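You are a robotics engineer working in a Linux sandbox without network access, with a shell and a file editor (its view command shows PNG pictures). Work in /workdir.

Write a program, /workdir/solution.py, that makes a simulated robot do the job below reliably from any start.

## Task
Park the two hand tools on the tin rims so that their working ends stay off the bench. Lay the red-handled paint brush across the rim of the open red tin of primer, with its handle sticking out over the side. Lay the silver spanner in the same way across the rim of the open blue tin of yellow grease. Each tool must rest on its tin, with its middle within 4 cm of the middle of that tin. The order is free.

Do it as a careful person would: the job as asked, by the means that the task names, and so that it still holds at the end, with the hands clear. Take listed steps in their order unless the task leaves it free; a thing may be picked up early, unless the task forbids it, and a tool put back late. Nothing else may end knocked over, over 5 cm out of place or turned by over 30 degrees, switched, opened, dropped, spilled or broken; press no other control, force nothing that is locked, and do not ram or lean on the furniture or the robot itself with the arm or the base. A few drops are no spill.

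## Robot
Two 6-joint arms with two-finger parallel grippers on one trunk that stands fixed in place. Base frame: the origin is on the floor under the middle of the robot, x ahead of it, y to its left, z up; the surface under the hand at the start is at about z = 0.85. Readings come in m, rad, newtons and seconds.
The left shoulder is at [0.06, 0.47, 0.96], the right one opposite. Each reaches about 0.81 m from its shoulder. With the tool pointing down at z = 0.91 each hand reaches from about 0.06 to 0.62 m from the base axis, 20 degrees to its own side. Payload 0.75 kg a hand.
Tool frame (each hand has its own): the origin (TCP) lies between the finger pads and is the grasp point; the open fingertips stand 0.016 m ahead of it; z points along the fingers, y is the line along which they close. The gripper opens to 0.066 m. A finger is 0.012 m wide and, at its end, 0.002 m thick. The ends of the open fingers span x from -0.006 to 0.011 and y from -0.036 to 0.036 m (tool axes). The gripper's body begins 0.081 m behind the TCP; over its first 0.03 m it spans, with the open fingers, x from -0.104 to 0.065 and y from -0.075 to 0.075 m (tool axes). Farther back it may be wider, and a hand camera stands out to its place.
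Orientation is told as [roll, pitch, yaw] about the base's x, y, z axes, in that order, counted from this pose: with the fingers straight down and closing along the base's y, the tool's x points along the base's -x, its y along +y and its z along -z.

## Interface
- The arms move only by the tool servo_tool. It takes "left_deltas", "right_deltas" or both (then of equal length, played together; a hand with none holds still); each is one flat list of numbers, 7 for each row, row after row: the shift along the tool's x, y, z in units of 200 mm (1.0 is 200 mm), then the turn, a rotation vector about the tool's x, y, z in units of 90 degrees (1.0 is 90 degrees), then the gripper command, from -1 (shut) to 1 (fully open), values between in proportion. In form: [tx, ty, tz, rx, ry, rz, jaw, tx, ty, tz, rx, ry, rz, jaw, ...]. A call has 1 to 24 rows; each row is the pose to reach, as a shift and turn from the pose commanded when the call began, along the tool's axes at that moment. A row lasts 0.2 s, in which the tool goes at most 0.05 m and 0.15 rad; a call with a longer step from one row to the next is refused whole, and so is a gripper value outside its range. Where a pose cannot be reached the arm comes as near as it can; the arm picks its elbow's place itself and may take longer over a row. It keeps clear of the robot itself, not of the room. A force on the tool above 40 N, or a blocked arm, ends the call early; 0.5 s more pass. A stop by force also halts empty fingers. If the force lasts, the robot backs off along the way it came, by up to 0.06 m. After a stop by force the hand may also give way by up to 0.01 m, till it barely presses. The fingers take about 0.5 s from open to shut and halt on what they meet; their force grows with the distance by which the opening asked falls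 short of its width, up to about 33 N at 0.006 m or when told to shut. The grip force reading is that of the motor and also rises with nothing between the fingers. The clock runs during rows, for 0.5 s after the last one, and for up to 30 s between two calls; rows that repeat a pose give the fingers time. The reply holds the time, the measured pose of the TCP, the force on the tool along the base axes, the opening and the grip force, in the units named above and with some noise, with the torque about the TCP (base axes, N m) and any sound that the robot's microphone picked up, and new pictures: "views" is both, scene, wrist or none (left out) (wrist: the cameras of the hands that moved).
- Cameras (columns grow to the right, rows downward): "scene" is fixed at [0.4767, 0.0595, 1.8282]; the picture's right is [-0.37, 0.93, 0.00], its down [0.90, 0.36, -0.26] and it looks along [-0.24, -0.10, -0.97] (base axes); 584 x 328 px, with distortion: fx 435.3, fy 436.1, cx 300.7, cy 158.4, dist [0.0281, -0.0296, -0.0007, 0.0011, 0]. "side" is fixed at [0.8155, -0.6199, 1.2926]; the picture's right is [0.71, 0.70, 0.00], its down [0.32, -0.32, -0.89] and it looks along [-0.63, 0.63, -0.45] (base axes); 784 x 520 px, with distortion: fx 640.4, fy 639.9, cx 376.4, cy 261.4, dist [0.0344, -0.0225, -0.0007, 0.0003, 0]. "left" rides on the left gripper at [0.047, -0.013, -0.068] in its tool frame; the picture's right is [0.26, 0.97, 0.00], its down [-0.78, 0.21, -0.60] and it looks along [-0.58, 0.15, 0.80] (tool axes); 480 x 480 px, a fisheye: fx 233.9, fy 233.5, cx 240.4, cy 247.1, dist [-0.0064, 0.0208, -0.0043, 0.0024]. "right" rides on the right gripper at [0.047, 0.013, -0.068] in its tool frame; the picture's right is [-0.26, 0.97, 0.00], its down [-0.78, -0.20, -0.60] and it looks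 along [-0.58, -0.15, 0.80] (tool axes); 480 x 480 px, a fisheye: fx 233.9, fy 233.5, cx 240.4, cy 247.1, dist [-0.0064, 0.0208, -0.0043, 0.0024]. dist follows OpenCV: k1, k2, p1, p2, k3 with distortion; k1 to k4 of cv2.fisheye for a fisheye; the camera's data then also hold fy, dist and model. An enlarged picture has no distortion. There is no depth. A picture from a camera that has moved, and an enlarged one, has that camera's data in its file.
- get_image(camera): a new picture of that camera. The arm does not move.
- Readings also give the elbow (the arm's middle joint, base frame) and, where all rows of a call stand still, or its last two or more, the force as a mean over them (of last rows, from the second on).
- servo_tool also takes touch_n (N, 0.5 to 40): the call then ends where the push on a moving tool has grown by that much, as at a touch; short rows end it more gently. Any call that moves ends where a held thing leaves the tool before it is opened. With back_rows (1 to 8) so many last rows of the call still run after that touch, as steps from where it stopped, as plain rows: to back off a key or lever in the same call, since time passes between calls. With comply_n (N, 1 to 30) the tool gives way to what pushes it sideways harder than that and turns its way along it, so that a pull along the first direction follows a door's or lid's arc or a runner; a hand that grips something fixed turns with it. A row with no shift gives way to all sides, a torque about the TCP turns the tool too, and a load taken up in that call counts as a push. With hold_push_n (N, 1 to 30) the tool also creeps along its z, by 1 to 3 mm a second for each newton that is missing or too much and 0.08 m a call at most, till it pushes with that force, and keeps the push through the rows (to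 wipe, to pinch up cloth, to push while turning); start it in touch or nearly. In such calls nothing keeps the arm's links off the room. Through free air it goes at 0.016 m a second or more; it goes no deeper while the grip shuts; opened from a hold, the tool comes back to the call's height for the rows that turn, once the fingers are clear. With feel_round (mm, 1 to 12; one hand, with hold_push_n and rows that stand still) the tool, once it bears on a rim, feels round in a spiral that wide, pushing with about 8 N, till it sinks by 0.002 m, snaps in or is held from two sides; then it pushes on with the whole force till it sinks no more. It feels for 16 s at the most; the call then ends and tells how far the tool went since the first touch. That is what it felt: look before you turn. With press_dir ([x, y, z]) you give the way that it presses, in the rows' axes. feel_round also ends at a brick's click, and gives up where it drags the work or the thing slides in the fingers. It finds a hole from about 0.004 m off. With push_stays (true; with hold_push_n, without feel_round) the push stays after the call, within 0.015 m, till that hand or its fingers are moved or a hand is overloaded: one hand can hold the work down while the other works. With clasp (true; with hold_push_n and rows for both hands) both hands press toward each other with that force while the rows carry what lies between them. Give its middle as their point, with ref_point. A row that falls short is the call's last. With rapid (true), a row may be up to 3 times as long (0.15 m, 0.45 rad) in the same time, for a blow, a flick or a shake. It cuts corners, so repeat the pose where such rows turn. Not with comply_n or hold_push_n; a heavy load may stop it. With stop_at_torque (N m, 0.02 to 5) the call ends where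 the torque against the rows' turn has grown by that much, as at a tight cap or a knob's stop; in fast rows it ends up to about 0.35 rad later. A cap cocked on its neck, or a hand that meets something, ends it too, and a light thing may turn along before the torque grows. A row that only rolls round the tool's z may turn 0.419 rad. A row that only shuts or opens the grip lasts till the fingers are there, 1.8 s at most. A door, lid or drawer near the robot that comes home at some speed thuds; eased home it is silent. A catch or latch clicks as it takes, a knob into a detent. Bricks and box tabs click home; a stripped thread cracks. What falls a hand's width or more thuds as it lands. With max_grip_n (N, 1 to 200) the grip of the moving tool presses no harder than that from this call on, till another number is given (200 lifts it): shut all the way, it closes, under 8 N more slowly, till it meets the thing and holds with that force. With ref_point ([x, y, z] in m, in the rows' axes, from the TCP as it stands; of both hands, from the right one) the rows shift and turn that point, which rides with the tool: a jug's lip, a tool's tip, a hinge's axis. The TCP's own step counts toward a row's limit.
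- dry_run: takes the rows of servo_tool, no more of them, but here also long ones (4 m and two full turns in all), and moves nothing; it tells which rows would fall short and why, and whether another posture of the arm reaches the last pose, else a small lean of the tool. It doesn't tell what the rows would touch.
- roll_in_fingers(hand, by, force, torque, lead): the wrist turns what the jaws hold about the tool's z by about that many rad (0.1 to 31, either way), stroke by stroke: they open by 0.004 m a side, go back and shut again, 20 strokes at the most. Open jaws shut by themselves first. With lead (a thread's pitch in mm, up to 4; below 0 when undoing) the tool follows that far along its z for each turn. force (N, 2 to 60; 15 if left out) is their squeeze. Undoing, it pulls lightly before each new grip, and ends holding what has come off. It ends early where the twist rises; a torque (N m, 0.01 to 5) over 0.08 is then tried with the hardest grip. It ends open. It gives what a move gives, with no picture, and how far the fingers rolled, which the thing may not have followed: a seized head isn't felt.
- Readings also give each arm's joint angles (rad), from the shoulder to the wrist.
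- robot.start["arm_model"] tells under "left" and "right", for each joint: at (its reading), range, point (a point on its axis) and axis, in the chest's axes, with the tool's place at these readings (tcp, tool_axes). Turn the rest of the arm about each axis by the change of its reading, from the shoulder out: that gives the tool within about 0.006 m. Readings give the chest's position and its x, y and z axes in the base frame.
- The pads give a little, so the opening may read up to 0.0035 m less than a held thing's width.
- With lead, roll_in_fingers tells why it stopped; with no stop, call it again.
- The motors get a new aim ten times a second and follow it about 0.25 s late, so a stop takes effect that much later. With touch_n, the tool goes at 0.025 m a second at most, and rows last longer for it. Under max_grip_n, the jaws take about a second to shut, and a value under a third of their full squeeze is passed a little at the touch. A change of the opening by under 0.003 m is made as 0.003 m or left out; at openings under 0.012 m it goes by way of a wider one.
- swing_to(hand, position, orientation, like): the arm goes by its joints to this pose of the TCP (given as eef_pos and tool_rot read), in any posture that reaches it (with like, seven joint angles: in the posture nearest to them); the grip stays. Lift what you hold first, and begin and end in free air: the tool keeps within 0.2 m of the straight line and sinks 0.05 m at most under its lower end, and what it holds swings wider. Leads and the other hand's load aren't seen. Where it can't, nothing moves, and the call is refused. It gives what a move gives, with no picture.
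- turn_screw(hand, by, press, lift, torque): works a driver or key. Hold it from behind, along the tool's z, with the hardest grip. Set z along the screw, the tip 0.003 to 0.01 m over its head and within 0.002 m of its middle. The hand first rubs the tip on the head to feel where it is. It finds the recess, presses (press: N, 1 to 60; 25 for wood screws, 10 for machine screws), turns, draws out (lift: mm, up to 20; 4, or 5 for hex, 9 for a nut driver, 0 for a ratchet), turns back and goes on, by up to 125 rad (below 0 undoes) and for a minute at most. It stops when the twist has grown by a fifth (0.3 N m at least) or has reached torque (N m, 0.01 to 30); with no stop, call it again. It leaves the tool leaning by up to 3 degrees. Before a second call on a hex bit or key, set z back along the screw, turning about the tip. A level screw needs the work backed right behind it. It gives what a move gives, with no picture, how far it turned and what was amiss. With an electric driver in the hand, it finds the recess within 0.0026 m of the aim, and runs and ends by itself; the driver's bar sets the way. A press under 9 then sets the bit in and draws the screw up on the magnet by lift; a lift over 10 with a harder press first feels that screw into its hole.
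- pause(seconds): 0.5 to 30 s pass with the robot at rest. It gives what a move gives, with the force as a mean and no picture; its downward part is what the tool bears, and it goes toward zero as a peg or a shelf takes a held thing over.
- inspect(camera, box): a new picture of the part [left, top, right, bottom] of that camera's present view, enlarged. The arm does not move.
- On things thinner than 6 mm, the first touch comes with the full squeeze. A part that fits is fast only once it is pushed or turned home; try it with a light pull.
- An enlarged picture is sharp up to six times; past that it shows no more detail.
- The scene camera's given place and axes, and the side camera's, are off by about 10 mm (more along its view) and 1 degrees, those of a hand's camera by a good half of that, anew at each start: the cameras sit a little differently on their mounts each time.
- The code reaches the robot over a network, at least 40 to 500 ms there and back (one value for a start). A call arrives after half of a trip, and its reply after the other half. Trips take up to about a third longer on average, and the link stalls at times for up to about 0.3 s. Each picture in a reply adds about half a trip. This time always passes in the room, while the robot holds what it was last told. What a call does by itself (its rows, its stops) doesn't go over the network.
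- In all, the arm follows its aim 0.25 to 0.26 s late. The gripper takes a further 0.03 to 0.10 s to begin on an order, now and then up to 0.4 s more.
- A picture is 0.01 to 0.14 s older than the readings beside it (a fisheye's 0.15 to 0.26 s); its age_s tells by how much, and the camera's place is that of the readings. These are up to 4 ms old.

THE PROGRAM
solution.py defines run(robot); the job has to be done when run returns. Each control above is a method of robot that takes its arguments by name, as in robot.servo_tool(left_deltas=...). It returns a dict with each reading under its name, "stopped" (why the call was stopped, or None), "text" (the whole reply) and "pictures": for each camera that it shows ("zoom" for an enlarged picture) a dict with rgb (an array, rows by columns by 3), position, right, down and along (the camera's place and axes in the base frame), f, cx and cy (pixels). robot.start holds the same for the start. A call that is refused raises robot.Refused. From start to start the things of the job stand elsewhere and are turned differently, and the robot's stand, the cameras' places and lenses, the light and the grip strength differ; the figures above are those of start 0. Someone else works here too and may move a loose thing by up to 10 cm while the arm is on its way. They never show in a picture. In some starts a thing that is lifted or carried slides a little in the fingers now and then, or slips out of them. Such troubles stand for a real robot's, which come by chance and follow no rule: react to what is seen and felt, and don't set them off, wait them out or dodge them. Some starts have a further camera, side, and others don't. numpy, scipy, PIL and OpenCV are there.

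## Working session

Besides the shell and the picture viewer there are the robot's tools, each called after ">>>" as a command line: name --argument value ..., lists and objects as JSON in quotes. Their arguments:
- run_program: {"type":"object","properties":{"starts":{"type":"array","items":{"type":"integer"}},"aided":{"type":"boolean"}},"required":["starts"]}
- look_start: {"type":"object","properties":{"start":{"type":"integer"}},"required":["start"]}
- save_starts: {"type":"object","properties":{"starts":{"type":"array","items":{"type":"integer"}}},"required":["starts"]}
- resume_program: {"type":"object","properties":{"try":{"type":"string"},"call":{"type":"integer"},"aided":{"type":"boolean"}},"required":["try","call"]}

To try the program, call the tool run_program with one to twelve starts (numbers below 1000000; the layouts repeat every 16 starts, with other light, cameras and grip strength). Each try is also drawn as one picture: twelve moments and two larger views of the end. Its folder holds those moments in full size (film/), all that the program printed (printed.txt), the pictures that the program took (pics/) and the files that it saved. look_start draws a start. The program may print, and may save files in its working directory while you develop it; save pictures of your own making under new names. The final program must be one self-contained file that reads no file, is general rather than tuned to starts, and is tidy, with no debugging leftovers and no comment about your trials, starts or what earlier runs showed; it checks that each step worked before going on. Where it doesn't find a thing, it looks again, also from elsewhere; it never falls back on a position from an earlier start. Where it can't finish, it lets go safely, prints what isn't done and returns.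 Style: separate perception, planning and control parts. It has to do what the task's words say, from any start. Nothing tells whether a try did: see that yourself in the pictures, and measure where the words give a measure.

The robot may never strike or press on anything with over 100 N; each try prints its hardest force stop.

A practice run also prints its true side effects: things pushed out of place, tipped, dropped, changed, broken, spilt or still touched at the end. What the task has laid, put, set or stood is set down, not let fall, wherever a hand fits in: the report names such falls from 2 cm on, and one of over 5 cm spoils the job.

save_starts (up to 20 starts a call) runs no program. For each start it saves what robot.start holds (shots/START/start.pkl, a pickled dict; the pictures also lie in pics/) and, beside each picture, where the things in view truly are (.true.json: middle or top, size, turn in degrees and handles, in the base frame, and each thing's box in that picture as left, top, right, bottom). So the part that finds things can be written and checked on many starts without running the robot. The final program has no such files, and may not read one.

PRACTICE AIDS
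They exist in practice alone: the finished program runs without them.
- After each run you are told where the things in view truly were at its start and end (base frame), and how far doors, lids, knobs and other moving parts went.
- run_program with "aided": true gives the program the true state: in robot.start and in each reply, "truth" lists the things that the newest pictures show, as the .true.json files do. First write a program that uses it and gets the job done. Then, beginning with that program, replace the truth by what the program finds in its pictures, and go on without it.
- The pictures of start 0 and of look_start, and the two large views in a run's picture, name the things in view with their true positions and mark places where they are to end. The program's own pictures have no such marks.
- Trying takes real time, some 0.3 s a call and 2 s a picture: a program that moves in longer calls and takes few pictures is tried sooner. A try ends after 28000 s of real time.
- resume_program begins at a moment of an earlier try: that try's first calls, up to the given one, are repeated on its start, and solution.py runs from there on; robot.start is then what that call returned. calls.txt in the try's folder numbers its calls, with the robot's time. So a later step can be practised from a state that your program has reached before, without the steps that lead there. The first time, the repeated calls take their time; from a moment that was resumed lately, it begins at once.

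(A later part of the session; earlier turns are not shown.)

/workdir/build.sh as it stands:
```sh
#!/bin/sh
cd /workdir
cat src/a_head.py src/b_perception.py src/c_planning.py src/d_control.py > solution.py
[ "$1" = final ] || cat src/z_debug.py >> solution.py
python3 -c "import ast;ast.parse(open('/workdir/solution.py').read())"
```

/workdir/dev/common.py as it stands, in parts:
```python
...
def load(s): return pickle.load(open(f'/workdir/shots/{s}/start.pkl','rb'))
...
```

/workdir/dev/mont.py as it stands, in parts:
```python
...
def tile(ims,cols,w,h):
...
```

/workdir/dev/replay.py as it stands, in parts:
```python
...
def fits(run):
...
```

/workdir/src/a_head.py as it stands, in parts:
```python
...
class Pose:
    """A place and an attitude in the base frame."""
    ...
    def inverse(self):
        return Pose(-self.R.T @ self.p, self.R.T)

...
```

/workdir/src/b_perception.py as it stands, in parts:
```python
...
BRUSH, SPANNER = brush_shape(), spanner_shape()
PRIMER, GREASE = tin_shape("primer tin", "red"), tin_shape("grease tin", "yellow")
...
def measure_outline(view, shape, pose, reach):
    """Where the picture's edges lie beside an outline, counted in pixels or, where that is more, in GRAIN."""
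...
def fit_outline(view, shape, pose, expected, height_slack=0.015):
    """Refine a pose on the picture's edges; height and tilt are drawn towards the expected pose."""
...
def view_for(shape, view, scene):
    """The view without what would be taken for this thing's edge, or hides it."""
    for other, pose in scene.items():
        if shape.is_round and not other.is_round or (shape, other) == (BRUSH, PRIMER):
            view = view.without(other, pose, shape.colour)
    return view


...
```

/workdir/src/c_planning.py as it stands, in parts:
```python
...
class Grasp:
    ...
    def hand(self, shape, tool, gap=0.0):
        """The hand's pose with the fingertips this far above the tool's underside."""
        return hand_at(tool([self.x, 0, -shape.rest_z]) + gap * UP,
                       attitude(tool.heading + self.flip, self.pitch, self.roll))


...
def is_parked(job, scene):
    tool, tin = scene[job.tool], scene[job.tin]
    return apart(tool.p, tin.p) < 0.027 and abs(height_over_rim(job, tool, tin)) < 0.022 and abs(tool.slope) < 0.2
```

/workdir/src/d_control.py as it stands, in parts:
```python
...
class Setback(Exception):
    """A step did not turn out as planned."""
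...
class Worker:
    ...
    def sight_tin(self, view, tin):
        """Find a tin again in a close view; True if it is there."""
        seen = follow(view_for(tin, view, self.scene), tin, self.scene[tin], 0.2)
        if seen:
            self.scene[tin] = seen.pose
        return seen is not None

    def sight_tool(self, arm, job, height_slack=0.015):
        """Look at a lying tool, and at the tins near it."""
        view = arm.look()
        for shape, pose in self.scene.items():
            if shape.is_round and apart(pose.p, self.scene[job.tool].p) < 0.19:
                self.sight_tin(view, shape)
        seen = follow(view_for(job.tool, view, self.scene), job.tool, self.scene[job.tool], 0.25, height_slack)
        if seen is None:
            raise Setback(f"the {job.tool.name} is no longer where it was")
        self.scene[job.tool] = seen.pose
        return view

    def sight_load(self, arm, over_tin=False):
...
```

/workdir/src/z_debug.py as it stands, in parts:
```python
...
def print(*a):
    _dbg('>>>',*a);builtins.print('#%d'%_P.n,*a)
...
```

>>> run_program --starts '[15,1,2]' --aided true

```text
start 15: the program ran to its end; ended at 223 s after 183 calls; force stops 0; side effects: none; picture: runs/012_start15/film.png
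truly, at the start (base frame, m): paint brush middle [0.353, 0.244, 0.858], turned 0.0 degrees; open primer tin middle [0.369, 0.356, 0.87], turned -90.0 degrees; seventeen millimetre spanner middle [0.317, -0.122, 0.854], turned 68.0 degrees; open grease tin middle [0.318, 0.116, 0.87], turned -92.0 degrees; sanding block middle [0.345, 0.564, 0.865], turned -98.0 degrees; bronze slide plate middle [0.525, 0.024, 0.854], turned -92.0 degrees; bare stop plate middle [0.525, 0.284, 0.854], turned -88.0 degrees; oversprayed earth plate middle [0.525, 0.564, 0.852], turned -94.0 degrees; spatter shield middle [0.485, -0.27, 0.851], turned -87.0 degrees; wire brush middle [0.345, 0.77, 0.87], turned -86.0 degrees
truly, at the end (base frame, m): paint brush middle [0.374, 0.362, 0.898], turned 52.0 degrees; open primer tin middle [0.369, 0.356, 0.87], turned -90.0 degrees; seventeen millimetre spanner middle [0.32, 0.119, 0.892], turned 92.0 degrees; open grease tin middle [0.318, 0.116, 0.87], turned -92.0 degrees; sanding block middle [0.345, 0.564, 0.865], turned -98.0 degrees; job card middle [0.425, -0.53, 0.851], turned -86.0 degrees; spatter shield middle [0.485, -0.27, 0.851], turned -87.0 degrees; bare stop plate middle [0.525, 0.284, 0.854], turned -88.0 degrees; oversprayed earth plate middle [0.525, 0.564, 0.852], turned -94.0 degrees; wire brush middle [0.345, 0.77, 0.87], turned -86.0 degrees; job card middle [0.425, -0.7, 0.851], turned -93.0 degrees
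#30 Setback: the paint brush slipped out of the fingers.
#183 [True, True]

start 1: the program ran to its end; ended at 515 s after 311 calls; force stops 0; side effects: none; picture: runs/012_start1/film.png
truly, at the start (base frame, m): paint brush middle [0.353, 0.24, 0.858], turned 0.0 degrees; open primer tin middle [0.306, 0.358, 0.87], turned 120.0 degrees; seventeen millimetre spanner middle [0.342, -0.121, 0.854], turned 176.0 degrees; open grease tin middle [0.387, 0.041, 0.87], turned 26.0 degrees; bronze slide plate middle [0.525, 0.02, 0.854], turned -92.0 degrees; bare stop plate middle [0.525, 0.28, 0.854], turned -88.0 degrees; sanding block middle [0.345, 0.56, 0.865], turned -98.0 degrees; spatter shield middle [0.485, -0.27, 0.851], turned -87.0 degrees; oversprayed earth plate middle [0.525, 0.56, 0.852], turned -94.0 degrees
truly, at the end (base frame, m): paint brush middle [0.315, 0.361, 0.898], turned 17.0 degrees; open primer tin middle [0.306, 0.358, 0.87], turned 120.0 degrees; seventeen millimetre spanner middle [0.377, -0.02, 0.865], turned -177.0 degrees; open grease tin middle [0.387, 0.042, 0.87], turned 25.0 degrees; sanding block middle [0.345, 0.56, 0.865], turned -98.0 degrees; job card middle [0.425, -0.53, 0.851], turned -86.0 degrees; spatter shield middle [0.485, -0.27, 0.851], turned -87.0 degrees; oversprayed earth plate middle [0.525, 0.56, 0.852], turned -94.0 degrees; bare stop plate middle [0.525, 0.28, 0.854], turned -88.0 degrees; wire brush middle [0.345, 0.77, 0.87], turned -86.0 degrees; job card middle [0.425, -0.7, 0.851], turned -93.0 degrees
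#30 Setback: the paint brush slipped out of the fingers.
#120 Setback: the grease tin is out of the right arm's reach.
#121 While clearing the hands: the spanner slipped out of the fingers.
#157 Setback: the grease tin is out of the right arm's reach.
#212 Setback: the spanner slipped out of the fingers.
#222 Setback: the spanner is not seen at the grease tin.
#229 Setback: the spanner is not seen at the grease tin.
#236 Setback: the spanner is not seen at the grease tin.
#243 Setback: the spanner is not seen at the grease tin.
#250 Setback: the spanner is not seen at the grease tin.
#260 Setback: the spanner is not seen at the grease tin.
#267 Setback: the spanner is not seen at the grease tin.
#274 Setback: the spanner is not seen at the grease tin.
#281 Setback: the spanner is not seen at the grease tin.
#288 Setback: the spanner is not seen at the grease tin.
#295 Setback: the spanner is not seen at the grease tin.
#302 Setback: the spanner is not seen at the grease tin.
#309 Setback: the spanner is not seen at the grease tin.
#311 [True, False]

start 2: the program ran to its end; ended at 173 s after 119 calls; force stops 0; side effects: none; picture: runs/012_start2/film.png
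truly, at the start (base frame, m): paint brush middle [0.403, 0.057, 0.858], turned 0.0 degrees; open primer tin middle [0.423, 0.195, 0.87], turned -76.0 degrees; seventeen millimetre spanner middle [0.368, -0.278, 0.854], turned -30.0 degrees; open grease tin middle [0.384, -0.057, 0.87], turned 90.0 degrees; bronze slide plate middle [0.575, -0.163, 0.854], turned -92.0 degrees; bare stop plate middle [0.575, 0.097, 0.854], turned -88.0 degrees; sanding block middle [0.395, 0.377, 0.865], turned -98.0 degrees; spatter shield middle [0.535, -0.37, 0.851], turned -87.0 degrees; oversprayed earth plate middle [0.575, 0.377, 0.852], turned -94.0 degrees
truly, at the end (base frame, m): paint brush middle [0.437, 0.196, 0.898], turned 17.0 degrees; open primer tin middle [0.423, 0.195, 0.87], turned -76.0 degrees; seventeen millimetre spanner middle [0.381, -0.058, 0.892], turned 50.0 degrees; open grease tin middle [0.384, -0.057, 0.87], turned 90.0 degrees; sanding block middle [0.395, 0.377, 0.865], turned -98.0 degrees; spatter shield middle [0.535, -0.37, 0.851], turned -87.0 degrees; job card middle [0.475, -0.63, 0.851], turned -86.0 degrees; oversprayed earth plate middle [0.575, 0.377, 0.852], turned -94.0 degrees; rusty foot plate middle [0.575, 0.637, 0.854], turned -87.0 degrees
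truly, parts that move: screws drawer slides from 0 (shut) to 464 (open) mm: 0 at the start, 0 to 0 on the way, 0 at the end
#119 [True, True]
```

```bash
cd /workdir && sed -n '/ #11[0-9] /,/ #22[2-3] /p' runs/012_start1/dbg.txt | grep -v -E "n2 cmd|mer tin|t brush|calibr|ase tin|feel_down" | cut -c1-150 | awk 'NR<=16 || />>>|--|plan|best_spot/ || NR>78'; python3 dev/replay.py 3 012_start1:211,219,222
```

```text
   111_right fol spanner: p [ 345 -130  852] h174 sl1.4 s0.88 v1.00 tip@[20.8 -1.1  4. ] rel-34 | true [ 342 -121  854] y176 t0 
   118_right fol spanner: p [ 345 -130  853] h174 sl1.4 s0.87 v1.00 tip@[21.3 -0.2  3.9] rel-34 | true [ 342 -121  854] y176 t0 
-- take
 #119 t140 r n3 cmd [ 315.5 -129.1  866.9] [ -6 -32   0] lag [ 0.6  0.5 -0.2] F [-1 -1  0] w13.3 g30  
   120_right fol spanner: p [ 345 -132  853] h174 sl1.5 s0.90 v0.66 tip@[21.5 -0.6  3.6] rel-34 | true [ 342 -123  854] y176 t0 
-- bring_over_tin
-- set_aside
    best_spot [380. -40. 854.] h-160 0.2s
 #121 t142 r n6 cmd [ 315.5 -129.1  941.9] [ -6 -32   0] lag [ -1.   -2.1 -16.1] F [ 1 -1 -1] w0.0 g21 stopped in row 5 (right hand): the held thing l
>>> While clearing the hands: the spanner slipped out of the fingers.
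 #122 t143 r n5 cmd [ 314.5 -131.2  977.1] [ -6 -32  -1] lag [ -0.8  -2.  -12.9] F [  2   0 -10] w0.0 g21  
 #124 t146 r n3 cmd [ 314.5 -131.2  990. ] [ -6 -32  -1] lag [ -0.5  -1.3 -11.1] F [ 2  0 -8] w66.0 g0  
-- survey
 #125 t148 l n7 cmd [ 240.  240. 1190.] [-17 -23 -17] lag [-2.2 -0.1 -3.5] F [ 0  3 -7] w65.6 g0  
 #126 t150 r n8 cmd [ 240. -240. 1190.] [ 17 -23  17] lag [ 1.5 -0.9 -6.7] F [ 1  4 -9] w66.0 g0  
   127_left loc spanner: none | true [ 341 -125  854] y176 t0 
-- check
-- -> False
-- line_up
    plan_grasp right x20 open35 flip180 pitch-32 roll0 0.5s
    plan_grasp right x20 open35 flip180 pitch-32 roll0 0.5s
-- reach_down
-- take
-- bring_over_tin
-- set_aside
    best_spot [380. -40. 854.] h180 0.2s
-- release
-- survey
-- check
-- -> False
-- line_up
    plan_grasp left x20 open35 flip180 pitch-32 roll0 0.1s
    plan_grasp left x36 open35 flip180 pitch-32 roll0 0.1s
-- reach_down
-- take
-- bring_over_tin
 #212 t254 l n6 cmd [338.  -20.2 932.6] [  5 -32   0] lag [ -1.2   2.5 -23. ] F [  6 -14   3] w0.0 g24 stopped in row 6 (left hand): the held thing le
>>> Setback: the spanner slipped out of the fingers.
 #213 t255 l n6 cmd [336.8 -17.7 977.1] [  4 -32   3] lag [ -0.2   1.5 -19. ] F [-1  2 -9] w0.0 g23  
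 #214 t257 l n3 cmd [336.8 -17.7 996.1] [  4 -32   3] lag [  0.3   0.3 -16.7] F [ 0  5 -9] w0.0 g24  
 #215 t258 l n3 cmd [336.8 -17.7 996.1] [  4 -32   3] lag [ -0.5  -0.7 -10.5] F [-3 10 -8] w65.6 g0  
-- survey
 #216 t261 l n11 cmd [ 240.  240. 1190.] [-17 -23 -17] lag [ 1.   0.1 -3.8] F [ 0 -3 -9] w65.6 g0  
 #217 t263 r n7 cmd [ 240. -240. 1190.] [ 17 -23  17] lag [-1.9 -1.8 -1.7] F [-1 -3 -9] w66.0 g0  
   218_left loc spanner: none | true [377 -20 865] y-177 t90 
   219_right loc spanner: p [362 -10 860] h179 sl-1.8 s0.70 v1.00 | true [377 -20 865] y-177 t90 
-- check
 #220 t274 r n7 cmd [ 300. -420. 1120.] [0 0 0] lag [-1.6  3.   6.1] F [0 1 4] w66.0 g0  
 #221 t276 l n10 cmd [ 377.6   28.  1062. ] [-54 -15   0] lag [-0.8  1.3  5.9] F [-15  22 -13] w65.6 g0  
   222_left loc spanner: none | true [377 -20 865] y-177 t90 
-- survey
 #223 t280 l n10 cmd [ 240.  240. 1190.] [-17 -23 -17] lag [ 1.6 -2.8 -1.2] F [  7 -10  10] w65.6 g0  
```

View /workdir/dev/v.png

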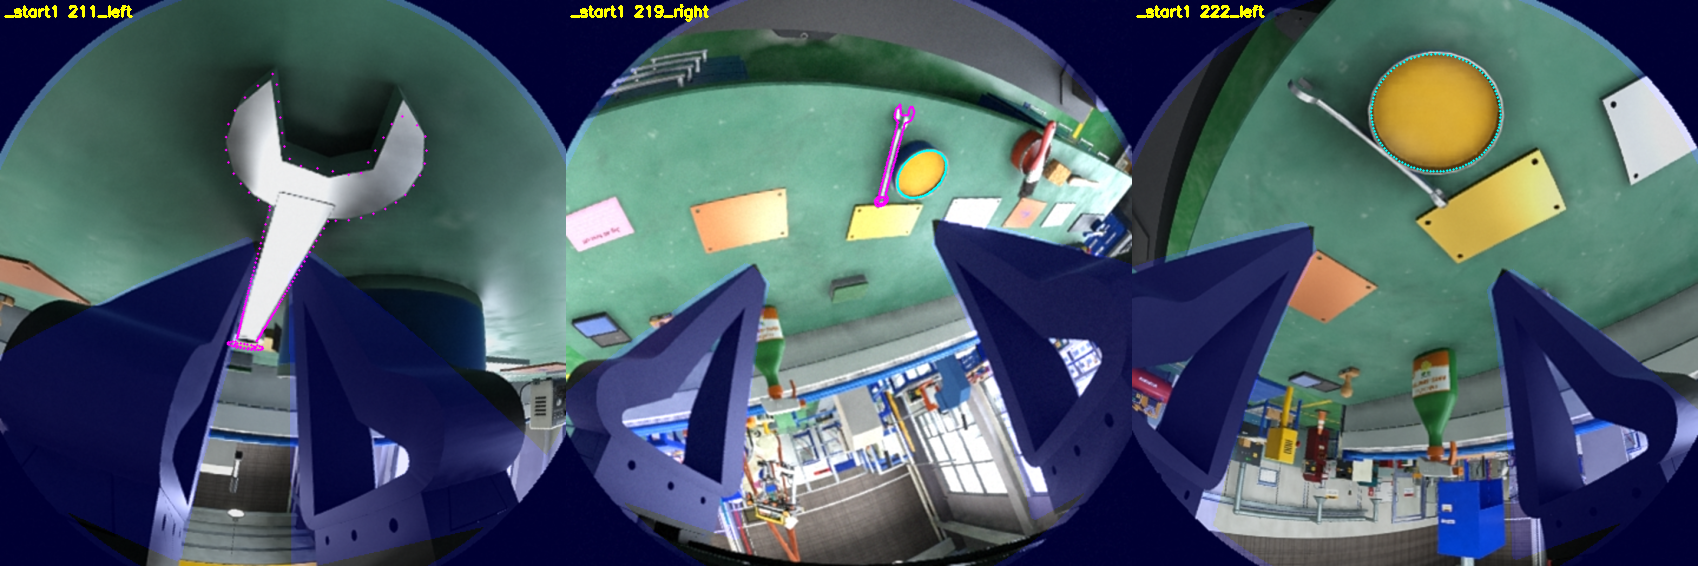

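```bash
cd /workdir && python3 - <<'E'
def sub(f,a,b):
    s=open(f).read();assert s.count(a)==1,(f,a,s.count(a));open(f,'w').write(s.replace(a,b))
C='src/d_control.py'
sub(C,'''        if seen is None:
            raise Setback(f"the {job.tool.name} is not seen at the {job.tin.name}")
        self.scene[job.tool] = seen.pose
        return is_parked(job, self.scene)
''','''        if seen:
            self.scene[job.tool] = seen.pose
        return seen is not None and is_parked(job, self.scene)
''')
E
./build.sh
cat > dev/summ.py <<'E'
import sys,re,glob,pickle,numpy as np
for d in sorted(glob.glob('/workdir/runs/%s_*'%sys.argv[1]),key=lambda d:int(d.split('start')[1])):
    L=open(d+'/dbg.txt').read().split('\n');log,F=pickle.load(open(d+'/log.pkl','rb'));T={};fmax=0
    for n,name,kw,r in log:
        for t in r.get('truth') or []: T[t['name']]=t
        if name=='servo_tool': fmax=max(fmax,np.linalg.norm(r[('left' if 'left_deltas' in kw else 'right')+'_ft_force']))
    e=lambda a,b:'%2.0f z%.0f t%.0f'%(1000*np.hypot(*(np.array(T[a]['centre'])-T[b]['centre'])[:2]),1000*T[a]['centre'][2],T[a].get('tilt',0))
    gaps=[re.search(r'tip@\[([^\]]*)\]',L[i-1]).group(1).split()[2] for i,l in enumerate(L) if l=='-- take' and 'tip@' in L[i-1]]
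    print(d.split('/')[-1],e('paint brush','open primer tin'),'|',e('seventeen millimetre spanner','open grease tin'),'| F%.0f'%fmax,'reach!',sum('!!' in l for l in L),'lower',sum(l=='-- lower_onto_tin' for l in L),'search',L.count('-- search_tin'),'aside',L.count('-- set_aside'),'gaps',*gaps)
E
```

```text
(no output)
```

>>> run_program --starts '[208,209,210,211,212,213,214,215,216,217,218,219]' --aided true

```text
start 208: the program ran to its end; ended at 261 s after 189 calls; force stops 0; side effects: none; picture: runs/013_start208/film.png
truly, at the start (base frame, m): paint brush middle [0.403, 0.089, 0.858], turned 0.0 degrees; open primer tin middle [0.384, 0.25, 0.87], turned 62.0 degrees; seventeen millimetre spanner middle [0.389, -0.269, 0.854], turned -137.0 degrees; open grease tin middle [0.355, -0.046, 0.87], turned 121.0 degrees; bronze slide plate middle [0.575, -0.131, 0.854], turned -92.0 degrees; bare stop plate middle [0.575, 0.129, 0.854], turned -88.0 degrees; spatter shield middle [0.535, -0.32, 0.851], turned -87.0 degrees; sanding block middle [0.395, 0.409, 0.865], turned -98.0 degrees; oversprayed earth plate middle [0.575, 0.409, 0.852], turned -94.0 degrees
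truly, at the end (base frame, m): paint brush middle [0.394, 0.253, 0.898], turned 12.0 degrees; open primer tin middle [0.384, 0.25, 0.87], turned 62.0 degrees; seventeen millimetre spanner middle [0.355, -0.045, 0.892], turned -111.0 degrees; open grease tin middle [0.355, -0.046, 0.87], turned 121.0 degrees; sanding block middle [0.395, 0.409, 0.865], turned -98.0 degrees; job card middle [0.475, -0.58, 0.851], turned -86.0 degrees; spatter shield middle [0.535, -0.32, 0.851], turned -87.0 degrees; oversprayed earth plate middle [0.575, 0.409, 0.852], turned -94.0 degrees
truly, parts that move: screws drawer slides from 0 (shut) to 464 (open) mm: 0 at the start, 0 to 0 on the way, 0 at the end; bolts drawer slides from 0 (shut) to 464 (open) mm: 0 at the start, 0 to 0 on the way, 0 at the end
#31 Setback: the paint brush slipped out of the fingers.
#120 Setback: the spanner slipped out of the fingers.
#189 The paint brush rests across the primer tin.
#189 The spanner rests across the grease tin.

start 209: the program ran to its end; ended at 223 s after 175 calls; force stops 0; side effects: none; picture: runs/013_start209/film.png
truly, at the start (base frame, m): paint brush middle [0.353, 0.24, 0.858], turned 0.0 degrees; open primer tin middle [0.306, 0.358, 0.87], turned 120.0 degrees; seventeen millimetre spanner middle [0.342, -0.121, 0.854], turned 176.0 degrees; open grease tin middle [0.387, 0.041, 0.87], turned 26.0 degrees; bronze slide plate middle [0.525, 0.02, 0.854], turned -92.0 degrees; bare stop plate middle [0.525, 0.28, 0.854], turned -88.0 degrees; spatter shield middle [0.485, -0.27, 0.851], turned -87.0 degrees; sanding block middle [0.345, 0.56, 0.865], turned -98.0 degrees; oversprayed earth plate middle [0.525, 0.56, 0.852], turned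 -94.0 degrees
truly, at the end (base frame, m): paint brush middle [0.312, 0.359, 0.898], turned 7.0 degrees; open primer tin middle [0.306, 0.358, 0.87], turned 120.0 degrees; seventeen millimetre spanner middle [0.387, 0.04, 0.892], turned -129.0 degrees; open grease tin middle [0.387, 0.041, 0.87], turned 26.0 degrees; sanding block middle [0.345, 0.56, 0.865], turned -98.0 degrees; job card middle [0.425, -0.53, 0.851], turned -86.0 degrees; spatter shield middle [0.485, -0.27, 0.851], turned -87.0 degrees; bare stop plate middle [0.525, 0.28, 0.854], turned -88.0 degrees; wire brush middle [0.345, 0.77, 0.87], turned -86.0 degrees; job card middle [0.425, -0.7, 0.851], turned -93.0 degrees
truly, parts that move: screws drawer slides from 0 (shut) to 464 (open) mm: 0 at the start, 0 to 0 on the way, 0 at the end
#82 Setback: the spanner slipped out of the fingers.
#112 Setback: the spanner slipped out of the fingers.
#175 The paint brush rests across the primer tin.
#175 The spanner rests across the grease tin.

start 210: the program ran to its end; ended at 180 s after 116 calls; force stops 0; side effects: none; picture: runs/013_start210/film.png
truly, at the start (base frame, m): paint brush middle [0.403, 0.057, 0.858], turned 0.0 degrees; open primer tin middle [0.423, 0.195, 0.87], turned -76.0 degrees; seventeen millimetre spanner middle [0.368, -0.278, 0.854], turned -30.0 degrees; open grease tin middle [0.384, -0.057, 0.87], turned 90.0 degrees; bronze slide plate middle [0.575, -0.163, 0.854], turned -92.0 degrees; spatter shield middle [0.535, -0.37, 0.851], turned -87.0 degrees; bare stop plate middle [0.575, 0.097, 0.854], turned -88.0 degrees; sanding block middle [0.395, 0.377, 0.865], turned -98.0 degrees
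truly, at the end (base frame, m): paint brush middle [0.437, 0.195, 0.898], turned 16.0 degrees; open primer tin middle [0.423, 0.195, 0.87], turned -76.0 degrees; seventeen millimetre spanner middle [0.382, -0.056, 0.892], turned 1.0 degrees; open grease tin middle [0.384, -0.057, 0.87], turned 90.0 degrees; sanding block middle [0.395, 0.377, 0.865], turned -98.0 degrees; wire brush middle [0.395, 0.67, 0.87], turned -86.0 degrees; spatter shield middle [0.535, -0.37, 0.851], turned -87.0 degrees; job card middle [0.475, -0.63, 0.851], turned -86.0 degrees; oversprayed earth plate middle [0.575, 0.377, 0.852], turned -94.0 degrees; rusty foot plate middle [0.575, 0.637, 0.854], turned -87.0 degrees
#116 The paint brush rests across the primer tin.
#116 The spanner rests across the grease tin.

start 211: the program ran to its end; ended at 235 s after 139 calls; force stops 0; side effects: none; picture: runs/013_start211/film.png
truly, at the start (base frame, m): paint brush middle [0.325, 0.101, 0.858], turned -33.0 degrees; open primer tin middle [0.323, 0.273, 0.87], turned 90.0 degrees; seventeen millimetre spanner middle [0.32, -0.392, 0.854], turned 112.0 degrees; open grease tin middle [0.316, -0.168, 0.87], turned 18.0 degrees; spatter shield middle [0.485, -0.32, 0.851], turned -87.0 degrees; bare stop plate middle [0.525, 0.133, 0.854], turned -88.0 degrees; bronze slide plate middle [0.525, -0.127, 0.854], turned -92.0 degrees; sanding block middle [0.345, 0.413, 0.865], turned -98.0 degrees; oversprayed earth plate middle [0.525, 0.413, 0.852], turned -94.0 degrees; job card middle [0.425, -0.58, 0.851], turned -86.0 degrees; anti-spatter spray trigger middle [0.785, -0.284, 1.075], turned to -0.0 degrees (shut 0.0, open 20.0); anti-spatter spray middle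 [0.785, -0.32, 0.985], turned -90.0 degrees
truly, at the end (base frame, m): paint brush middle [0.332, 0.276, 0.898], turned -6.0 degrees; open primer tin middle [0.323, 0.273, 0.87], turned 90.0 degrees; seventeen millimetre spanner middle [0.317, -0.164, 0.892], turned 144.0 degrees; open grease tin middle [0.316, -0.168, 0.87], turned 18.0 degrees; sanding block middle [0.345, 0.413, 0.865], turned -98.0 degrees; job card middle [0.425, -0.58, 0.851], turned -86.0 degrees; spatter shield middle [0.485, -0.32, 0.851], turned -87.0 degrees; oversprayed earth plate middle [0.525, 0.413, 0.852], turned -94.0 degrees; rusty foot plate middle [0.525, 0.673, 0.854], turned -87.0 degrees; job card middle [0.425, -0.75, 0.851], turned -93.0 degrees
truly, parts that move: anti-spatter spray trigger turns from 0 (shut) to 20 (open) degrees: -0 at the start, -0 to -0 on the way, -0 at the end; screws drawer slides from 0 (shut) to 464 (open) mm: 0 at the start, 0 to 0 on the way, 0 at the end; bolts drawer slides from 0 (shut) to 464 (open) mm: 0 at the start, 0 to 0 on the way, 0 at the end
#12 Setback: the paint brush is no longer where it was.
#139 The paint brush rests across the primer tin.
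#139 The spanner rests across the grease tin.

start 212: the program ran to its end; ended at 146 s after 118 calls; force stops 0; side effects: none; picture: runs/013_start212/film.png
truly, at the start (base frame, m): paint brush middle [0.303, 0.176, 0.858], turned 0.0 degrees; open primer tin middle [0.259, 0.344, 0.87], turned -99.0 degrees; seventeen millimetre spanner middle [0.268, -0.208, 0.854], turned -121.0 degrees; open grease tin middle [0.252, 0.013, 0.87], turned 27.0 degrees; bronze slide plate middle [0.475, -0.044, 0.854], turned -92.0 degrees; bare stop plate middle [0.475, 0.216, 0.854], turned -88.0 degrees; spatter shield middle [0.435, -0.32, 0.851], turned -87.0 degrees; sanding block middle [0.295, 0.496, 0.865], turned -98.0 degrees; oversprayed earth plate middle [0.475, 0.496, 0.852], turned -94.0 degrees; grease pad middle [0.69, -0.08, 0.866]; anti-spatter spray trigger middle [0.735, -0.283, 1.075], turned to -0.0 degrees (shut 0.0, open 20.0)
truly, at the end (base frame, m): paint brush middle [0.268, 0.354, 0.898], turned 18.0 degrees; open primer tin middle [0.259, 0.344, 0.87], turned -99.0 degrees; seventeen millimetre spanner middle [0.251, 0.013, 0.892], turned -101.0 degrees; open grease tin middle [0.252, 0.013, 0.87], turned 27.0 degrees; sanding block middle [0.295, 0.496, 0.865], turned -98.0 degrees; spatter shield middle [0.435, -0.32, 0.851], turned -87.0 degrees; job card middle [0.375, -0.58, 0.851], turned -86.0 degrees; oversprayed earth plate middle [0.475, 0.496, 0.852], turned -94.0 degrees; bare stop plate middle [0.475, 0.216, 0.854], turned -88.0 degrees; job card middle [0.375, -0.75, 0.851], turned -93.0 degrees
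truly, parts that move: anti-spatter spray trigger turns from 0 (shut) to 20 (open) degrees: -0 at the start, -0 to -0 on the way, -0 at the end; screws drawer slides from 0 (shut) to 464 (open) mm: 0 at the start, 0 to 0 on the way, 0 at the end
#118 The paint brush rests across the primer tin.
#118 The spanner rests across the grease tin.

start 213: the program ran to its end; ended at 239 s after 185 calls; force stops 0; side effects: none; picture: runs/013_start213/film.png
truly, at the start (base frame, m): paint brush middle [0.353, 0.091, 0.858], turned 0.0 degrees; open primer tin middle [0.374, 0.211, 0.87], turned 157.0 degrees; seventeen millimetre spanner middle [0.336, -0.353, 0.854], turned -80.0 degrees; open grease tin middle [0.311, -0.06, 0.87], turned -66.0 degrees; bare stop plate middle [0.525, 0.131, 0.854], turned -88.0 degrees; sanding block middle [0.345, 0.411, 0.865], turned -98.0 degrees; spatter shield middle [0.485, -0.32, 0.851], turned -87.0 degrees; bronze slide plate middle [0.525, -0.129, 0.854], turned -92.0 degrees; oversprayed earth plate middle [0.525, 0.411, 0.852], turned -94.0 degrees
truly, at the end (base frame, m): paint brush middle [0.387, 0.213, 0.898], turned 9.0 degrees; open primer tin middle [0.374, 0.211, 0.87], turned 157.0 degrees; seventeen millimetre spanner middle [0.31, -0.061, 0.892], turned -47.0 degrees; open grease tin middle [0.311, -0.06, 0.87], turned -66.0 degrees; sanding block middle [0.345, 0.411, 0.865], turned -98.0 degrees; job card middle [0.425, -0.58, 0.851], turned -86.0 degrees; spatter shield middle [0.485, -0.32, 0.851], turned -87.0 degrees; oversprayed earth plate middle [0.525, 0.411, 0.852], turned -94.0 degrees; wire brush middle [0.345, 0.72, 0.87], turned -86.0 degrees; rusty foot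 plate middle [0.525, 0.671, 0.854], turned -87.0 degrees; job card middle [0.425, -0.75, 0.851], turned -93.0 degrees; bare stop plate middle [0.525, 0.131, 0.854], turned -88.0 degrees
truly, parts that move: screws drawer slides from 0 (shut) to 464 (open) mm: 0 at the start, 0 to 0 on the way, 0 at the end
#27 Setback: the paint brush slipped out of the fingers.
#58 Setback: the paint brush slipped out of the fingers.
#185 The paint brush rests across the primer tin.
#185 The spanner rests across the grease tin.

start 214: the program ran to its end; ended at 181 s after 121 calls; force stops 0; side effects: none; picture: runs/013_start214/film.png
truly, at the start (base frame, m): paint brush middle [0.387, 0.045, 0.858], turned -175.0 degrees; open primer tin middle [0.371, 0.199, 0.87], turned -125.0 degrees; seventeen millimetre spanner middle [0.393, -0.465, 0.854], turned -89.0 degrees; open grease tin middle [0.362, -0.117, 0.87], turned 46.0 degrees; spatter shield middle [0.535, -0.37, 0.851], turned -87.0 degrees; bronze slide plate middle [0.575, -0.187, 0.854], turned -92.0 degrees; bare stop plate middle [0.575, 0.073, 0.854], turned -88.0 degrees; sanding block middle [0.395, 0.353, 0.865], turned -98.0 degrees
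truly, at the end (base frame, m): paint brush middle [0.362, 0.196, 0.898], turned -168.0 degrees; open primer tin middle [0.371, 0.199, 0.87], turned -125.0 degrees; seventeen millimetre spanner middle [0.359, -0.117, 0.892], turned -32.0 degrees; open grease tin middle [0.362, -0.117, 0.87], turned 46.0 degrees; sanding block middle [0.395, 0.353, 0.865], turned -98.0 degrees; wire brush middle [0.395, 0.67, 0.87], turned -86.0 degrees; spatter shield middle [0.535, -0.37, 0.851], turned -87.0 degrees; job card middle [0.475, -0.63, 0.851], turned -86.0 degrees; oversprayed earth plate middle [0.575, 0.353, 0.852], turned -94.0 degrees; rusty foot plate middle [0.575, 0.613, 0.854], turned -87.0 degrees; bronze slide plate middle [0.575, -0.187, 0.854], turned -92.0 degrees
truly, parts that move: screws drawer slides from 0 (shut) to 464 (open) mm: 0 at the start, 0 to 0 on the way, 0 at the end; bolts drawer slides from 0 (shut) to 464 (open) mm: 0 at the start, 0 to 0 on the way, 0 at the end
#121 The paint brush rests across the primer tin.
#121 The spanner rests across the grease tin.

start 215: the program ran to its end; ended at 177 s after 131 calls; force stops 0; side effects: none; picture: runs/013_start215/film.png
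truly, at the start (base frame, m): paint brush middle [0.339, 0.189, 0.858], turned 2.0 degrees; open primer tin middle [0.309, 0.302, 0.87], turned -170.0 degrees; seventeen millimetre spanner middle [0.427, -0.219, 0.854], turned 1.0 degrees; open grease tin middle [0.295, 0.051, 0.87], turned 3.0 degrees; bronze slide plate middle [0.56, -0.08, 0.854], turned -92.0 degrees; bare stop plate middle [0.56, 0.18, 0.854], turned -88.0 degrees; spatter shield middle [0.485, -0.32, 0.851], turned -87.0 degrees; sanding block middle [0.38, 0.46, 0.865], turned -98.0 degrees; grease pad middle [0.74, -0.08, 0.866]
truly, at the end (base frame, m): paint brush middle [0.315, 0.301, 0.898], turned 7.0 degrees; open primer tin middle [0.309, 0.302, 0.87], turned -170.0 degrees; seventeen millimetre spanner middle [0.294, 0.05, 0.892], turned 58.0 degrees; open grease tin middle [0.295, 0.051, 0.87], turned 3.0 degrees; sanding block middle [0.38, 0.46, 0.865], turned -98.0 degrees; job card middle [0.425, -0.58, 0.851], turned -86.0 degrees; spatter shield middle [0.485, -0.321, 0.851], turned -87.0 degrees; wire brush middle [0.345, 0.72, 0.87], turned -86.0 degrees; oversprayed earth plate middle [0.56, 0.46, 0.852], turned -94.0 degrees; bare stop plate middle [0.56, 0.18, 0.854], turned -88.0 degrees; job card middle [0.425, -0.75, 0.851], turned -93.0 degrees
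truly, parts that move: anti-spatter spray trigger turns from 0 (shut) to 20 (open) degrees: -0 at the start, -0 to -0 on the way, -0 at the end; screws drawer slides from 0 (shut) to 464 (open) mm: 0 at the start, 0 to 0 on the way, 0 at the end; bolts drawer slides from 0 (shut) to 464 (open) mm: 0 at the start, 0 to 0 on the way, 0 at the end
#131 The paint brush rests across the primer tin.
#131 The spanner rests across the grease tin.

start 216: the program ran to its end; ended at 189 s after 133 calls; force stops 0; side effects: none; picture: runs/013_start216/film.png
truly, at the start (base frame, m): paint brush middle [0.338, 0.178, 0.858], turned -141.0 degrees; open primer tin middle [0.362, 0.342, 0.87], turned 9.0 degrees; seventeen millimetre spanner middle [0.342, -0.273, 0.854], turned -106.0 degrees; open grease tin middle [0.308, -0.07, 0.87], turned -15.0 degrees; bare stop plate middle [0.525, 0.197, 0.854], turned -88.0 degrees; bronze slide plate middle [0.525, -0.063, 0.854], turned -92.0 degrees; spatter shield middle [0.485, -0.27, 0.851], turned -87.0 degrees; sanding block middle [0.345, 0.477, 0.865], turned -98.0 degrees; oversprayed earth plate middle [0.525, 0.477, 0.852], turned -94.0 degrees
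truly, at the end (base frame, m): paint brush middle [0.362, 0.333, 0.898], turned -126.0 degrees; open primer tin middle [0.362, 0.342, 0.87], turned 9.0 degrees; seventeen millimetre spanner middle [0.308, -0.073, 0.892], turned -79.0 degrees; open grease tin middle [0.308, -0.07, 0.87], turned -15.0 degrees; sanding block middle [0.345, 0.477, 0.865], turned -98.0 degrees; job card middle [0.425, -0.53, 0.851], turned -86.0 degrees; oversprayed earth plate middle [0.525, 0.477, 0.852], turned -94.0 degrees; spatter shield middle [0.485, -0.27, 0.851], turned -87.0 degrees; wire brush middle [0.345, 0.77, 0.87], turned -86.0 degrees; job card middle [0.425, -0.7, 0.851], turned -93.0 degrees; bare stop plate middle [0.525, 0.197, 0.854], turned -88.0 degrees
truly, parts that move: screws drawer slides from 0 (shut) to 464 (open) mm: 0 at the start, 0 to 0 on the way, 0 at the end; bolts drawer slides from 0 (shut) to 464 (open) mm: 0 at the start, 0 to 0 on the way, 0 at the end
#66 Setback: the spanner has moved.
#133 The paint brush rests across the primer tin.
#133 The spanner rests across the grease tin.

start 217: the program ran to its end; ended at 159 s after 124 calls; force stops 0; side effects: none; picture: runs/013_start217/film.png
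truly, at the start (base frame, m): paint brush middle [0.353, 0.189, 0.858], turned 0.0 degrees; open primer tin middle [0.374, 0.306, 0.87], turned -9.0 degrees; seventeen millimetre spanner middle [0.347, -0.324, 0.854], turned 64.0 degrees; open grease tin middle [0.349, 0.024, 0.87], turned 168.0 degrees; bronze slide plate middle [0.525, -0.031, 0.854], turned -92.0 degrees; bare stop plate middle [0.525, 0.229, 0.854], turned -88.0 degrees; spatter shield middle [0.485, -0.32, 0.851], turned -87.0 degrees; sanding block middle [0.345, 0.509, 0.865], turned -98.0 degrees; grease pad middle [0.74, -0.08, 0.866]
truly, at the end (base frame, m): paint brush middle [0.383, 0.311, 0.898], turned 13.0 degrees; open primer tin middle [0.374, 0.306, 0.87], turned -9.0 degrees; seventeen millimetre spanner middle [0.35, 0.024, 0.892], turned 60.0 degrees; open grease tin middle [0.349, 0.024, 0.87], turned 168.0 degrees; sanding block middle [0.345, 0.509, 0.865], turned -98.0 degrees; job card middle [0.425, -0.58, 0.851], turned -86.0 degrees; spatter shield middle [0.485, -0.32, 0.851], turned -87.0 degrees; oversprayed earth plate middle [0.525, 0.509, 0.852], turned -94.0 degrees; wire brush middle [0.345, 0.72, 0.87], turned -86.0 degrees; bare stop plate middle [0.525, 0.229, 0.854], turned -88.0 degrees; job card middle [0.425, -0.75, 0.851], turned -93.0 degrees
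truly, parts that move: screws drawer slides from 0 (shut) to 464 (open) mm: 0 at the start, 0 to 0 on the way, 0 at the end; anti-spatter spray trigger turns from 0 (shut) to 20 (open) degrees: -0 at the start, -0 to -0 on the way, -0 at the end
#124 The paint brush rests across the primer tin.
#124 The spanner rests across the grease tin.

start 218: the program ran to its end; ended at 151 s after 114 calls; force stops 0; side effects: none; picture: runs/013_start218/film.png
truly, at the start (base frame, m): paint brush middle [0.303, 0.124, 0.858], turned 0.0 degrees; open primer tin middle [0.261, 0.267, 0.87], turned 26.0 degrees; seventeen millimetre spanner middle [0.259, -0.301, 0.854], turned 98.0 degrees; open grease tin middle [0.245, 0.018, 0.87], turned 87.0 degrees; bare stop plate middle [0.475, 0.164, 0.854], turned -88.0 degrees; bronze slide plate middle [0.475, -0.096, 0.854], turned -92.0 degrees; sanding block middle [0.295, 0.444, 0.865], turned -98.0 degrees; oversprayed earth plate middle [0.475, 0.444, 0.852], turned -94.0 degrees; spatter shield middle [0.435, -0.37, 0.851], turned -87.0 degrees; grease pad middle [0.69, -0.13, 0.866]
truly, at the end (base frame, m): paint brush middle [0.272, 0.272, 0.898], turned 10.0 degrees; open primer tin middle [0.261, 0.267, 0.87], turned 26.0 degrees; seventeen millimetre spanner middle [0.243, 0.019, 0.892], turned 124.0 degrees; open grease tin middle [0.245, 0.018, 0.87], turned 87.0 degrees; sanding block middle [0.295, 0.444, 0.865], turned -98.0 degrees; spatter shield middle [0.435, -0.37, 0.851], turned -87.0 degrees; oversprayed earth plate middle [0.475, 0.444, 0.852], turned -94.0 degrees; wire brush middle [0.295, 0.67, 0.87], turned -86.0 degrees; job card middle [0.375, -0.63, 0.851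], turned -86.0 degrees; bare stop plate middle [0.475, 0.164, 0.854], turned -88.0 degrees; anti-spatter spray trigger middle [0.735, -0.333, 1.075], turned to -0.0 degrees (shut 0.0, open 20.0)
truly, parts that move: anti-spatter spray trigger turns from 0 (shut) to 20 (open) degrees: -0 at the start, -0 to -0 on the way, -0 at the end; screws drawer slides from 0 (shut) to 464 (open) mm: 0 at the start, 0 to 0 on the way, 0 at the end
#114 The paint brush rests across the primer tin.
#114 The spanner rests across the grease tin.

start 219: the program ran to its end; ended at 192 s after 121 calls; force stops 0; side effects: none; picture: runs/013_start219/film.png
truly, at the start (base frame, m): paint brush middle [0.279, 0.097, 0.858], turned 26.0 degrees; open primer tin middle [0.276, 0.256, 0.87], turned -156.0 degrees; seventeen millimetre spanner middle [0.231, -0.341, 0.854], turned -97.0 degrees; open grease tin middle [0.324, -0.103, 0.87], turned 75.0 degrees; spatter shield middle [0.435, -0.27, 0.851], turned -87.0 degrees; bare stop plate middle [0.475, 0.172, 0.854], turned -88.0 degrees; bronze slide plate middle [0.475, -0.088, 0.854], turned -92.0 degrees; sanding block middle [0.295, 0.452, 0.865], turned -98.0 degrees; job card middle [0.375, -0.53, 0.851], turned -86.0 degrees; anti-spatter spray trigger middle [0.735, -0.233, 1.075], turned to -0.0 degrees (shut 0.0, open 20.0); oversprayed earth plate middle [0.475, 0.452, 0.852], turned -94.0 degrees
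truly, at the end (base frame, m): paint brush middle [0.286, 0.267, 0.898], turned 43.0 degrees; open primer tin middle [0.276, 0.256, 0.87], turned -156.0 degrees; seventeen millimetre spanner middle [0.328, -0.106, 0.892], turned -83.0 degrees; open grease tin middle [0.324, -0.103, 0.87], turned 75.0 degrees; sanding block middle [0.295, 0.452, 0.865], turned -98.0 degrees; job card middle [0.375, -0.53, 0.851], turned -86.0 degrees; oversprayed earth plate middle [0.475, 0.452, 0.852], turned -94.0 degrees; spatter shield middle [0.435, -0.27, 0.851], turned -87.0 degrees; job card middle [0.375, -0.7, 0.851], turned -93.0 degrees; bare stop plate middle [0.475, 0.172, 0.854], turned -88.0 degrees; rusty foot plate middle [0.475, 0.712, 0.854], turned -87.0 degrees
truly, parts that move: anti-spatter spray trigger turns from 0 (shut) to 20 (open) degrees: -0 at the start, -0 to -0 on the way, -0 at the end; screws drawer slides from 0 (shut) to 464 (open) mm: 0 at the start, 0 to 0 on the way, 0 at the end; bolts drawer slides from 0 (shut) to 464 (open) mm: 0 at the start, 0 to 0 on the way, 0 at the end
#121 The paint brush rests across the primer tin.
#121 The spanner rests across the grease tin.
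```

```bash
cd /workdir && python3 dev/summ.py 013; cat runs/013*/dbg.txt | grep -E "fol (t brush|spanner)" | python3 -c "
import sys,re,numpy as np,collections
D=collections.defaultdict(list)
for l in sys.stdin:
    m=re.search(r'fol (t brush|spanner): p.* s([\d.]+) v([\d.]+)',l)
    if m: D[m.group(1)].append([float(m.group(2)),float(m.group(3))])
    else: print(l.strip()[:120])
for k,v in D.items(): print(k,len(v),np.percentile(v,[0,2,10,50],axis=0).T.round(2).tolist())
"; grep -h -E "rel-?[0-9]+" runs/013*/dbg.txt | head -0
```

```text
013_start208 10 z898 t0 |  1 z892 t0 | F26 reach! 0 lower 2 search 0 aside 0 gaps -1.3 -1.2 0.9 0.8
013_start209  6 z898 t0 |  1 z892 t0 | F29 reach! 0 lower 2 search 0 aside 0 gaps -1.1 2.9 2.8 2.8
013_start210 14 z898 t0 |  2 z892 t0 | F29 reach! 0 lower 2 search 0 aside 0 gaps 0. 1.
013_start211  9 z898 t0 |  4 z892 t0 | F25 reach! 0 lower 2 search 0 aside 0 gaps -0.9 0.4
013_start212 13 z898 t0 |  1 z892 t0 | F29 reach! 0 lower 2 search 0 aside 0 gaps 0.2 0.9
013_start213 13 z898 t0 |  1 z892 t0 | F24 reach! 0 lower 2 search 0 aside 0 gaps -0.1 -0.4 -0.4 0.8
013_start214  9 z898 t0 |  3 z892 t0 | F30 reach! 0 lower 2 search 0 aside 0 gaps 1. 1.7
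013_start215  6 z898 t0 |  1 z892 t0 | F29 reach! 0 lower 3 search 0 aside 0 gaps -1.4 2.2
013_start216  9 z898 t0 |  3 z892 t0 | F28 reach! 0 lower 2 search 0 aside 0 gaps 0.8 0.9
013_start217 10 z898 t0 |  1 z892 t0 | F26 reach! 0 lower 2 search 0 aside 0 gaps -0.2 2.2
013_start218 12 z898 t0 |  2 z892 t0 | F26 reach! 0 lower 2 search 0 aside 0 gaps -0.4 2.8
013_start219 15 z898 t0 |  5 z892 t0 | F38 reach! 0 lower 2 search 0 aside 0 gaps -1.6 1.5
012_left fol t brush: none | true [344   6 858] y-31 t0
033_left fol t brush: none | true [291 258 925] y43 t3
035_left fol t brush: none | true [286 266 919] y43 t4
053_left fol t brush: none | true [286 266 898] y43 t3
t brush 146 [[0.61, 0.65, 0.76, 0.84], [0.37, 0.4, 0.52, 0.81]]
spanner 146 [[0.78, 0.8, 0.9, 0.98], [0.51, 0.52, 0.57, 0.82]]
```

```bash
cd /workdir && awk '{n=split($0,a,"F \\[");if(n>1){split(a[2],b,"]");split(b[1],c," ");if(c[1]^2+c[2]^2+c[3]^2>30^2)print}}' runs/013_start219/dbg.txt | cut -c1-140; sed -n '/-- take/,/-- release/p' runs/013_start219/dbg.txt | grep -v "n2 cmd" | head -14 | cut -c1-150; echo; grep -B22 -m1 -A1 -- "-- -> False" <(sed -n '/-- lower_onto/,$p' runs/013_start215/dbg.txt | awk '/-- check/{getline;next}1') | cut -c1-150
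cat > /tmp/t.py <<'E'
import sys; sys.path.insert(0,'/workdir/dev')
from replay import *
F=list(fits('/workdir/runs/013_start219'));ims=[];last=None
for tag,sh,s,v,t in F:
    if sh is not BRUSH: continue
    if s is not None: ih=v.hand.inverse()@Pose(s[0],s[1])
    if int(tag[:3]) in(29,31,33,35,53) or s is None:
        tin=[Pose(s2[0],s2[1]) for tg,sh2,s2,_,_ in F if tg==tag and sh2 is PRIMER and s2]
        w=view_for(BRUSH,v,{PRIMER:tin[0]} if tin else {});p=v.hand@ih
        f=fit_outline(w,BRUSH,p,p,.004);pix,nor,off,st,iv=measure_outline(w,BRUSH,f.pose,3);ok=(st>.25)&(abs(off)<1.7)
        print(tag,f.support,f.in_view,{c:(int((ok&iv)[BRUSH.colours==c].sum()),int(iv[BRUSH.colours==c].sum())) for c in('red','metal','dark')})
        im=cv2.resize(v.lens['rgb'],None,fx=2,fy=2)
        for u,a,b in zip(pix,ok,iv):
            if b: cv2.circle(im,tuple(np.int32(u*2)),3,(0,255,0) if a else(255,0,255),-1)
        ims.append((tag,im))
cv2.imwrite('/workdir/dev/v.png',tile(ims[-3:],3,560,560)[...,::-1])
E
python3 /tmp/t.py
```

```text
 #79 t126 r n2 cmd [ 233.1 -345.6  857.4] [86  0  0] lag [3.9 2.9 8.7] F [-4 -6 37] w33.4 g0  
-- take
 #27 t48 l n3 cmd [246.2  82.1 862.9] [23  0  0] lag [ 1.4 -0.8  2.4] F [-1  3  1] w21.8 g29  
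   028_left fol t brush: p [275  93 860] h22 sl0.2 s0.67 v0.66 tip@[-31.    0.2  -1.7] rel-0 | true [279  98 858] y26 t0 
-- bring_over_tin
 #29 t52 l n6 cmd [246.2  82.1 932.8] [23  0  0] lag [ -1.3   3.5 -14.2] F [ -1   1 -11] w21.8 g29  
 #30 t53 l n3 cmd [246.2  82.1 949.8] [23  0  0] lag [ -0.7   2.4 -15.2] F [  0   2 -10] w21.8 g29  
   031_left fol t brush: p [273  96 929] h23 sl0.0 s0.65 v0.67 tip@[-31.    0.1  -1.7] rel0 | true [277 101 927] y26 t2 
 #32 t57 l n9 cmd [267.5 236.5 936.2] [41  0  1] lag [-0.7 -3.8 -2.7] F [  9 -14   0] w21.8 g29  
   033_left fol mer tin: p [278 254 890] h3 sl0.3 s1.00 v0.31 tip@[-13.  -20.3  27.6] | true [276 256 870] y-156 t0 
   033_left fol t brush: none | true [291 258 925] y43 t3 
-- lower_onto_tin
   035_left fol mer tin: p [277 254 891] h4 sl0.8 s1.00 v0.32 tip@[-17.1 -11.9  20.7] | true [276 256 870] y-156 t0 
   035_left fol t brush: none | true [286 266 919] y43 t4 
-- feel_down

-- lower_onto_tin
 #34 t52 l n2 cmd [280.3 301.8 929.6] [10 -4 -1] lag [ 0.7 -1.  -1.5] F [ 12 -10   0] w21.5 g33  
   035_left fol mer tin: p [305 304 889] h-4 sl-1.9 s1.00 v0.33 tip@[-24.6  -5.8  21.4] | true [309 302 870] y-170 t0 
   035_left fol t brush: p [309 306 919] h10 sl-3.4 s0.89 v0.54 tip@[-28.    0.2  -0.9] rel7 | true [315 303 919] y7 t1 
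-- feel_down
 #36 t54 l n2 cmd [280.3 301.8 927.6] [10 -4 -1] lag [ 1.  -1.  -0.6] F [11 -8  2] w21.5 g33  
 #37 t55 l n2 cmd [280.3 301.8 925.6] [10 -4 -1] lag [ 0.2 -0.5 -0.9] F [10 -7  2] w21.5 g33  
 #38 t56 l n2 cmd [280.3 301.8 923.6] [10 -4 -1] lag [ 0.6 -1.5  0.9] F [ 6 -5  3] w21.5 g33  
 #39 t57 l n2 cmd [280.3 301.8 921.6] [10 -4 -1] lag [ 0.7 -1.9  2.1] F [ 6 -4  4] w21.5 g33  
 #40 t58 l n2 cmd [280.3 301.8 929.6] [10 -4 -1] lag [-2.8  1.3 -5.7] F [ -2   1 -11] w21.5 g33  
   041_left fol mer tin: p [306 305 890] h-5 sl-1.4 s1.00 v0.31 tip@[-28.4  -4.5  17.1] | true [309 302 870] y-170 t0 
   041_left fol t brush: p [306 308 915] h10 sl-3.7 s0.88 v0.55 tip@[-28.    0.1  -0.9] rel7 | true [312 305 915] y7 t2 
-- -> False
-- bring_over_tin
031_left 0.6540880503144654 0.673728813559322 {'red': (64, 71), 'metal': (27, 40), 'dark': (13, 48)}
033_left 0.5588235294117647 0.576271186440678 {'red': (48, 50), 'metal': (26, 38), 'dark': (2, 48)}
035_left 0.5441176470588235 0.576271186440678 {'red': (48, 50), 'metal': (25, 38), 'dark': (1, 48)}
053_left 0.5080645161290323 0.5254237288135594 {'red': (35, 37), 'metal': (27, 39), 'dark': (1, 48)}
```

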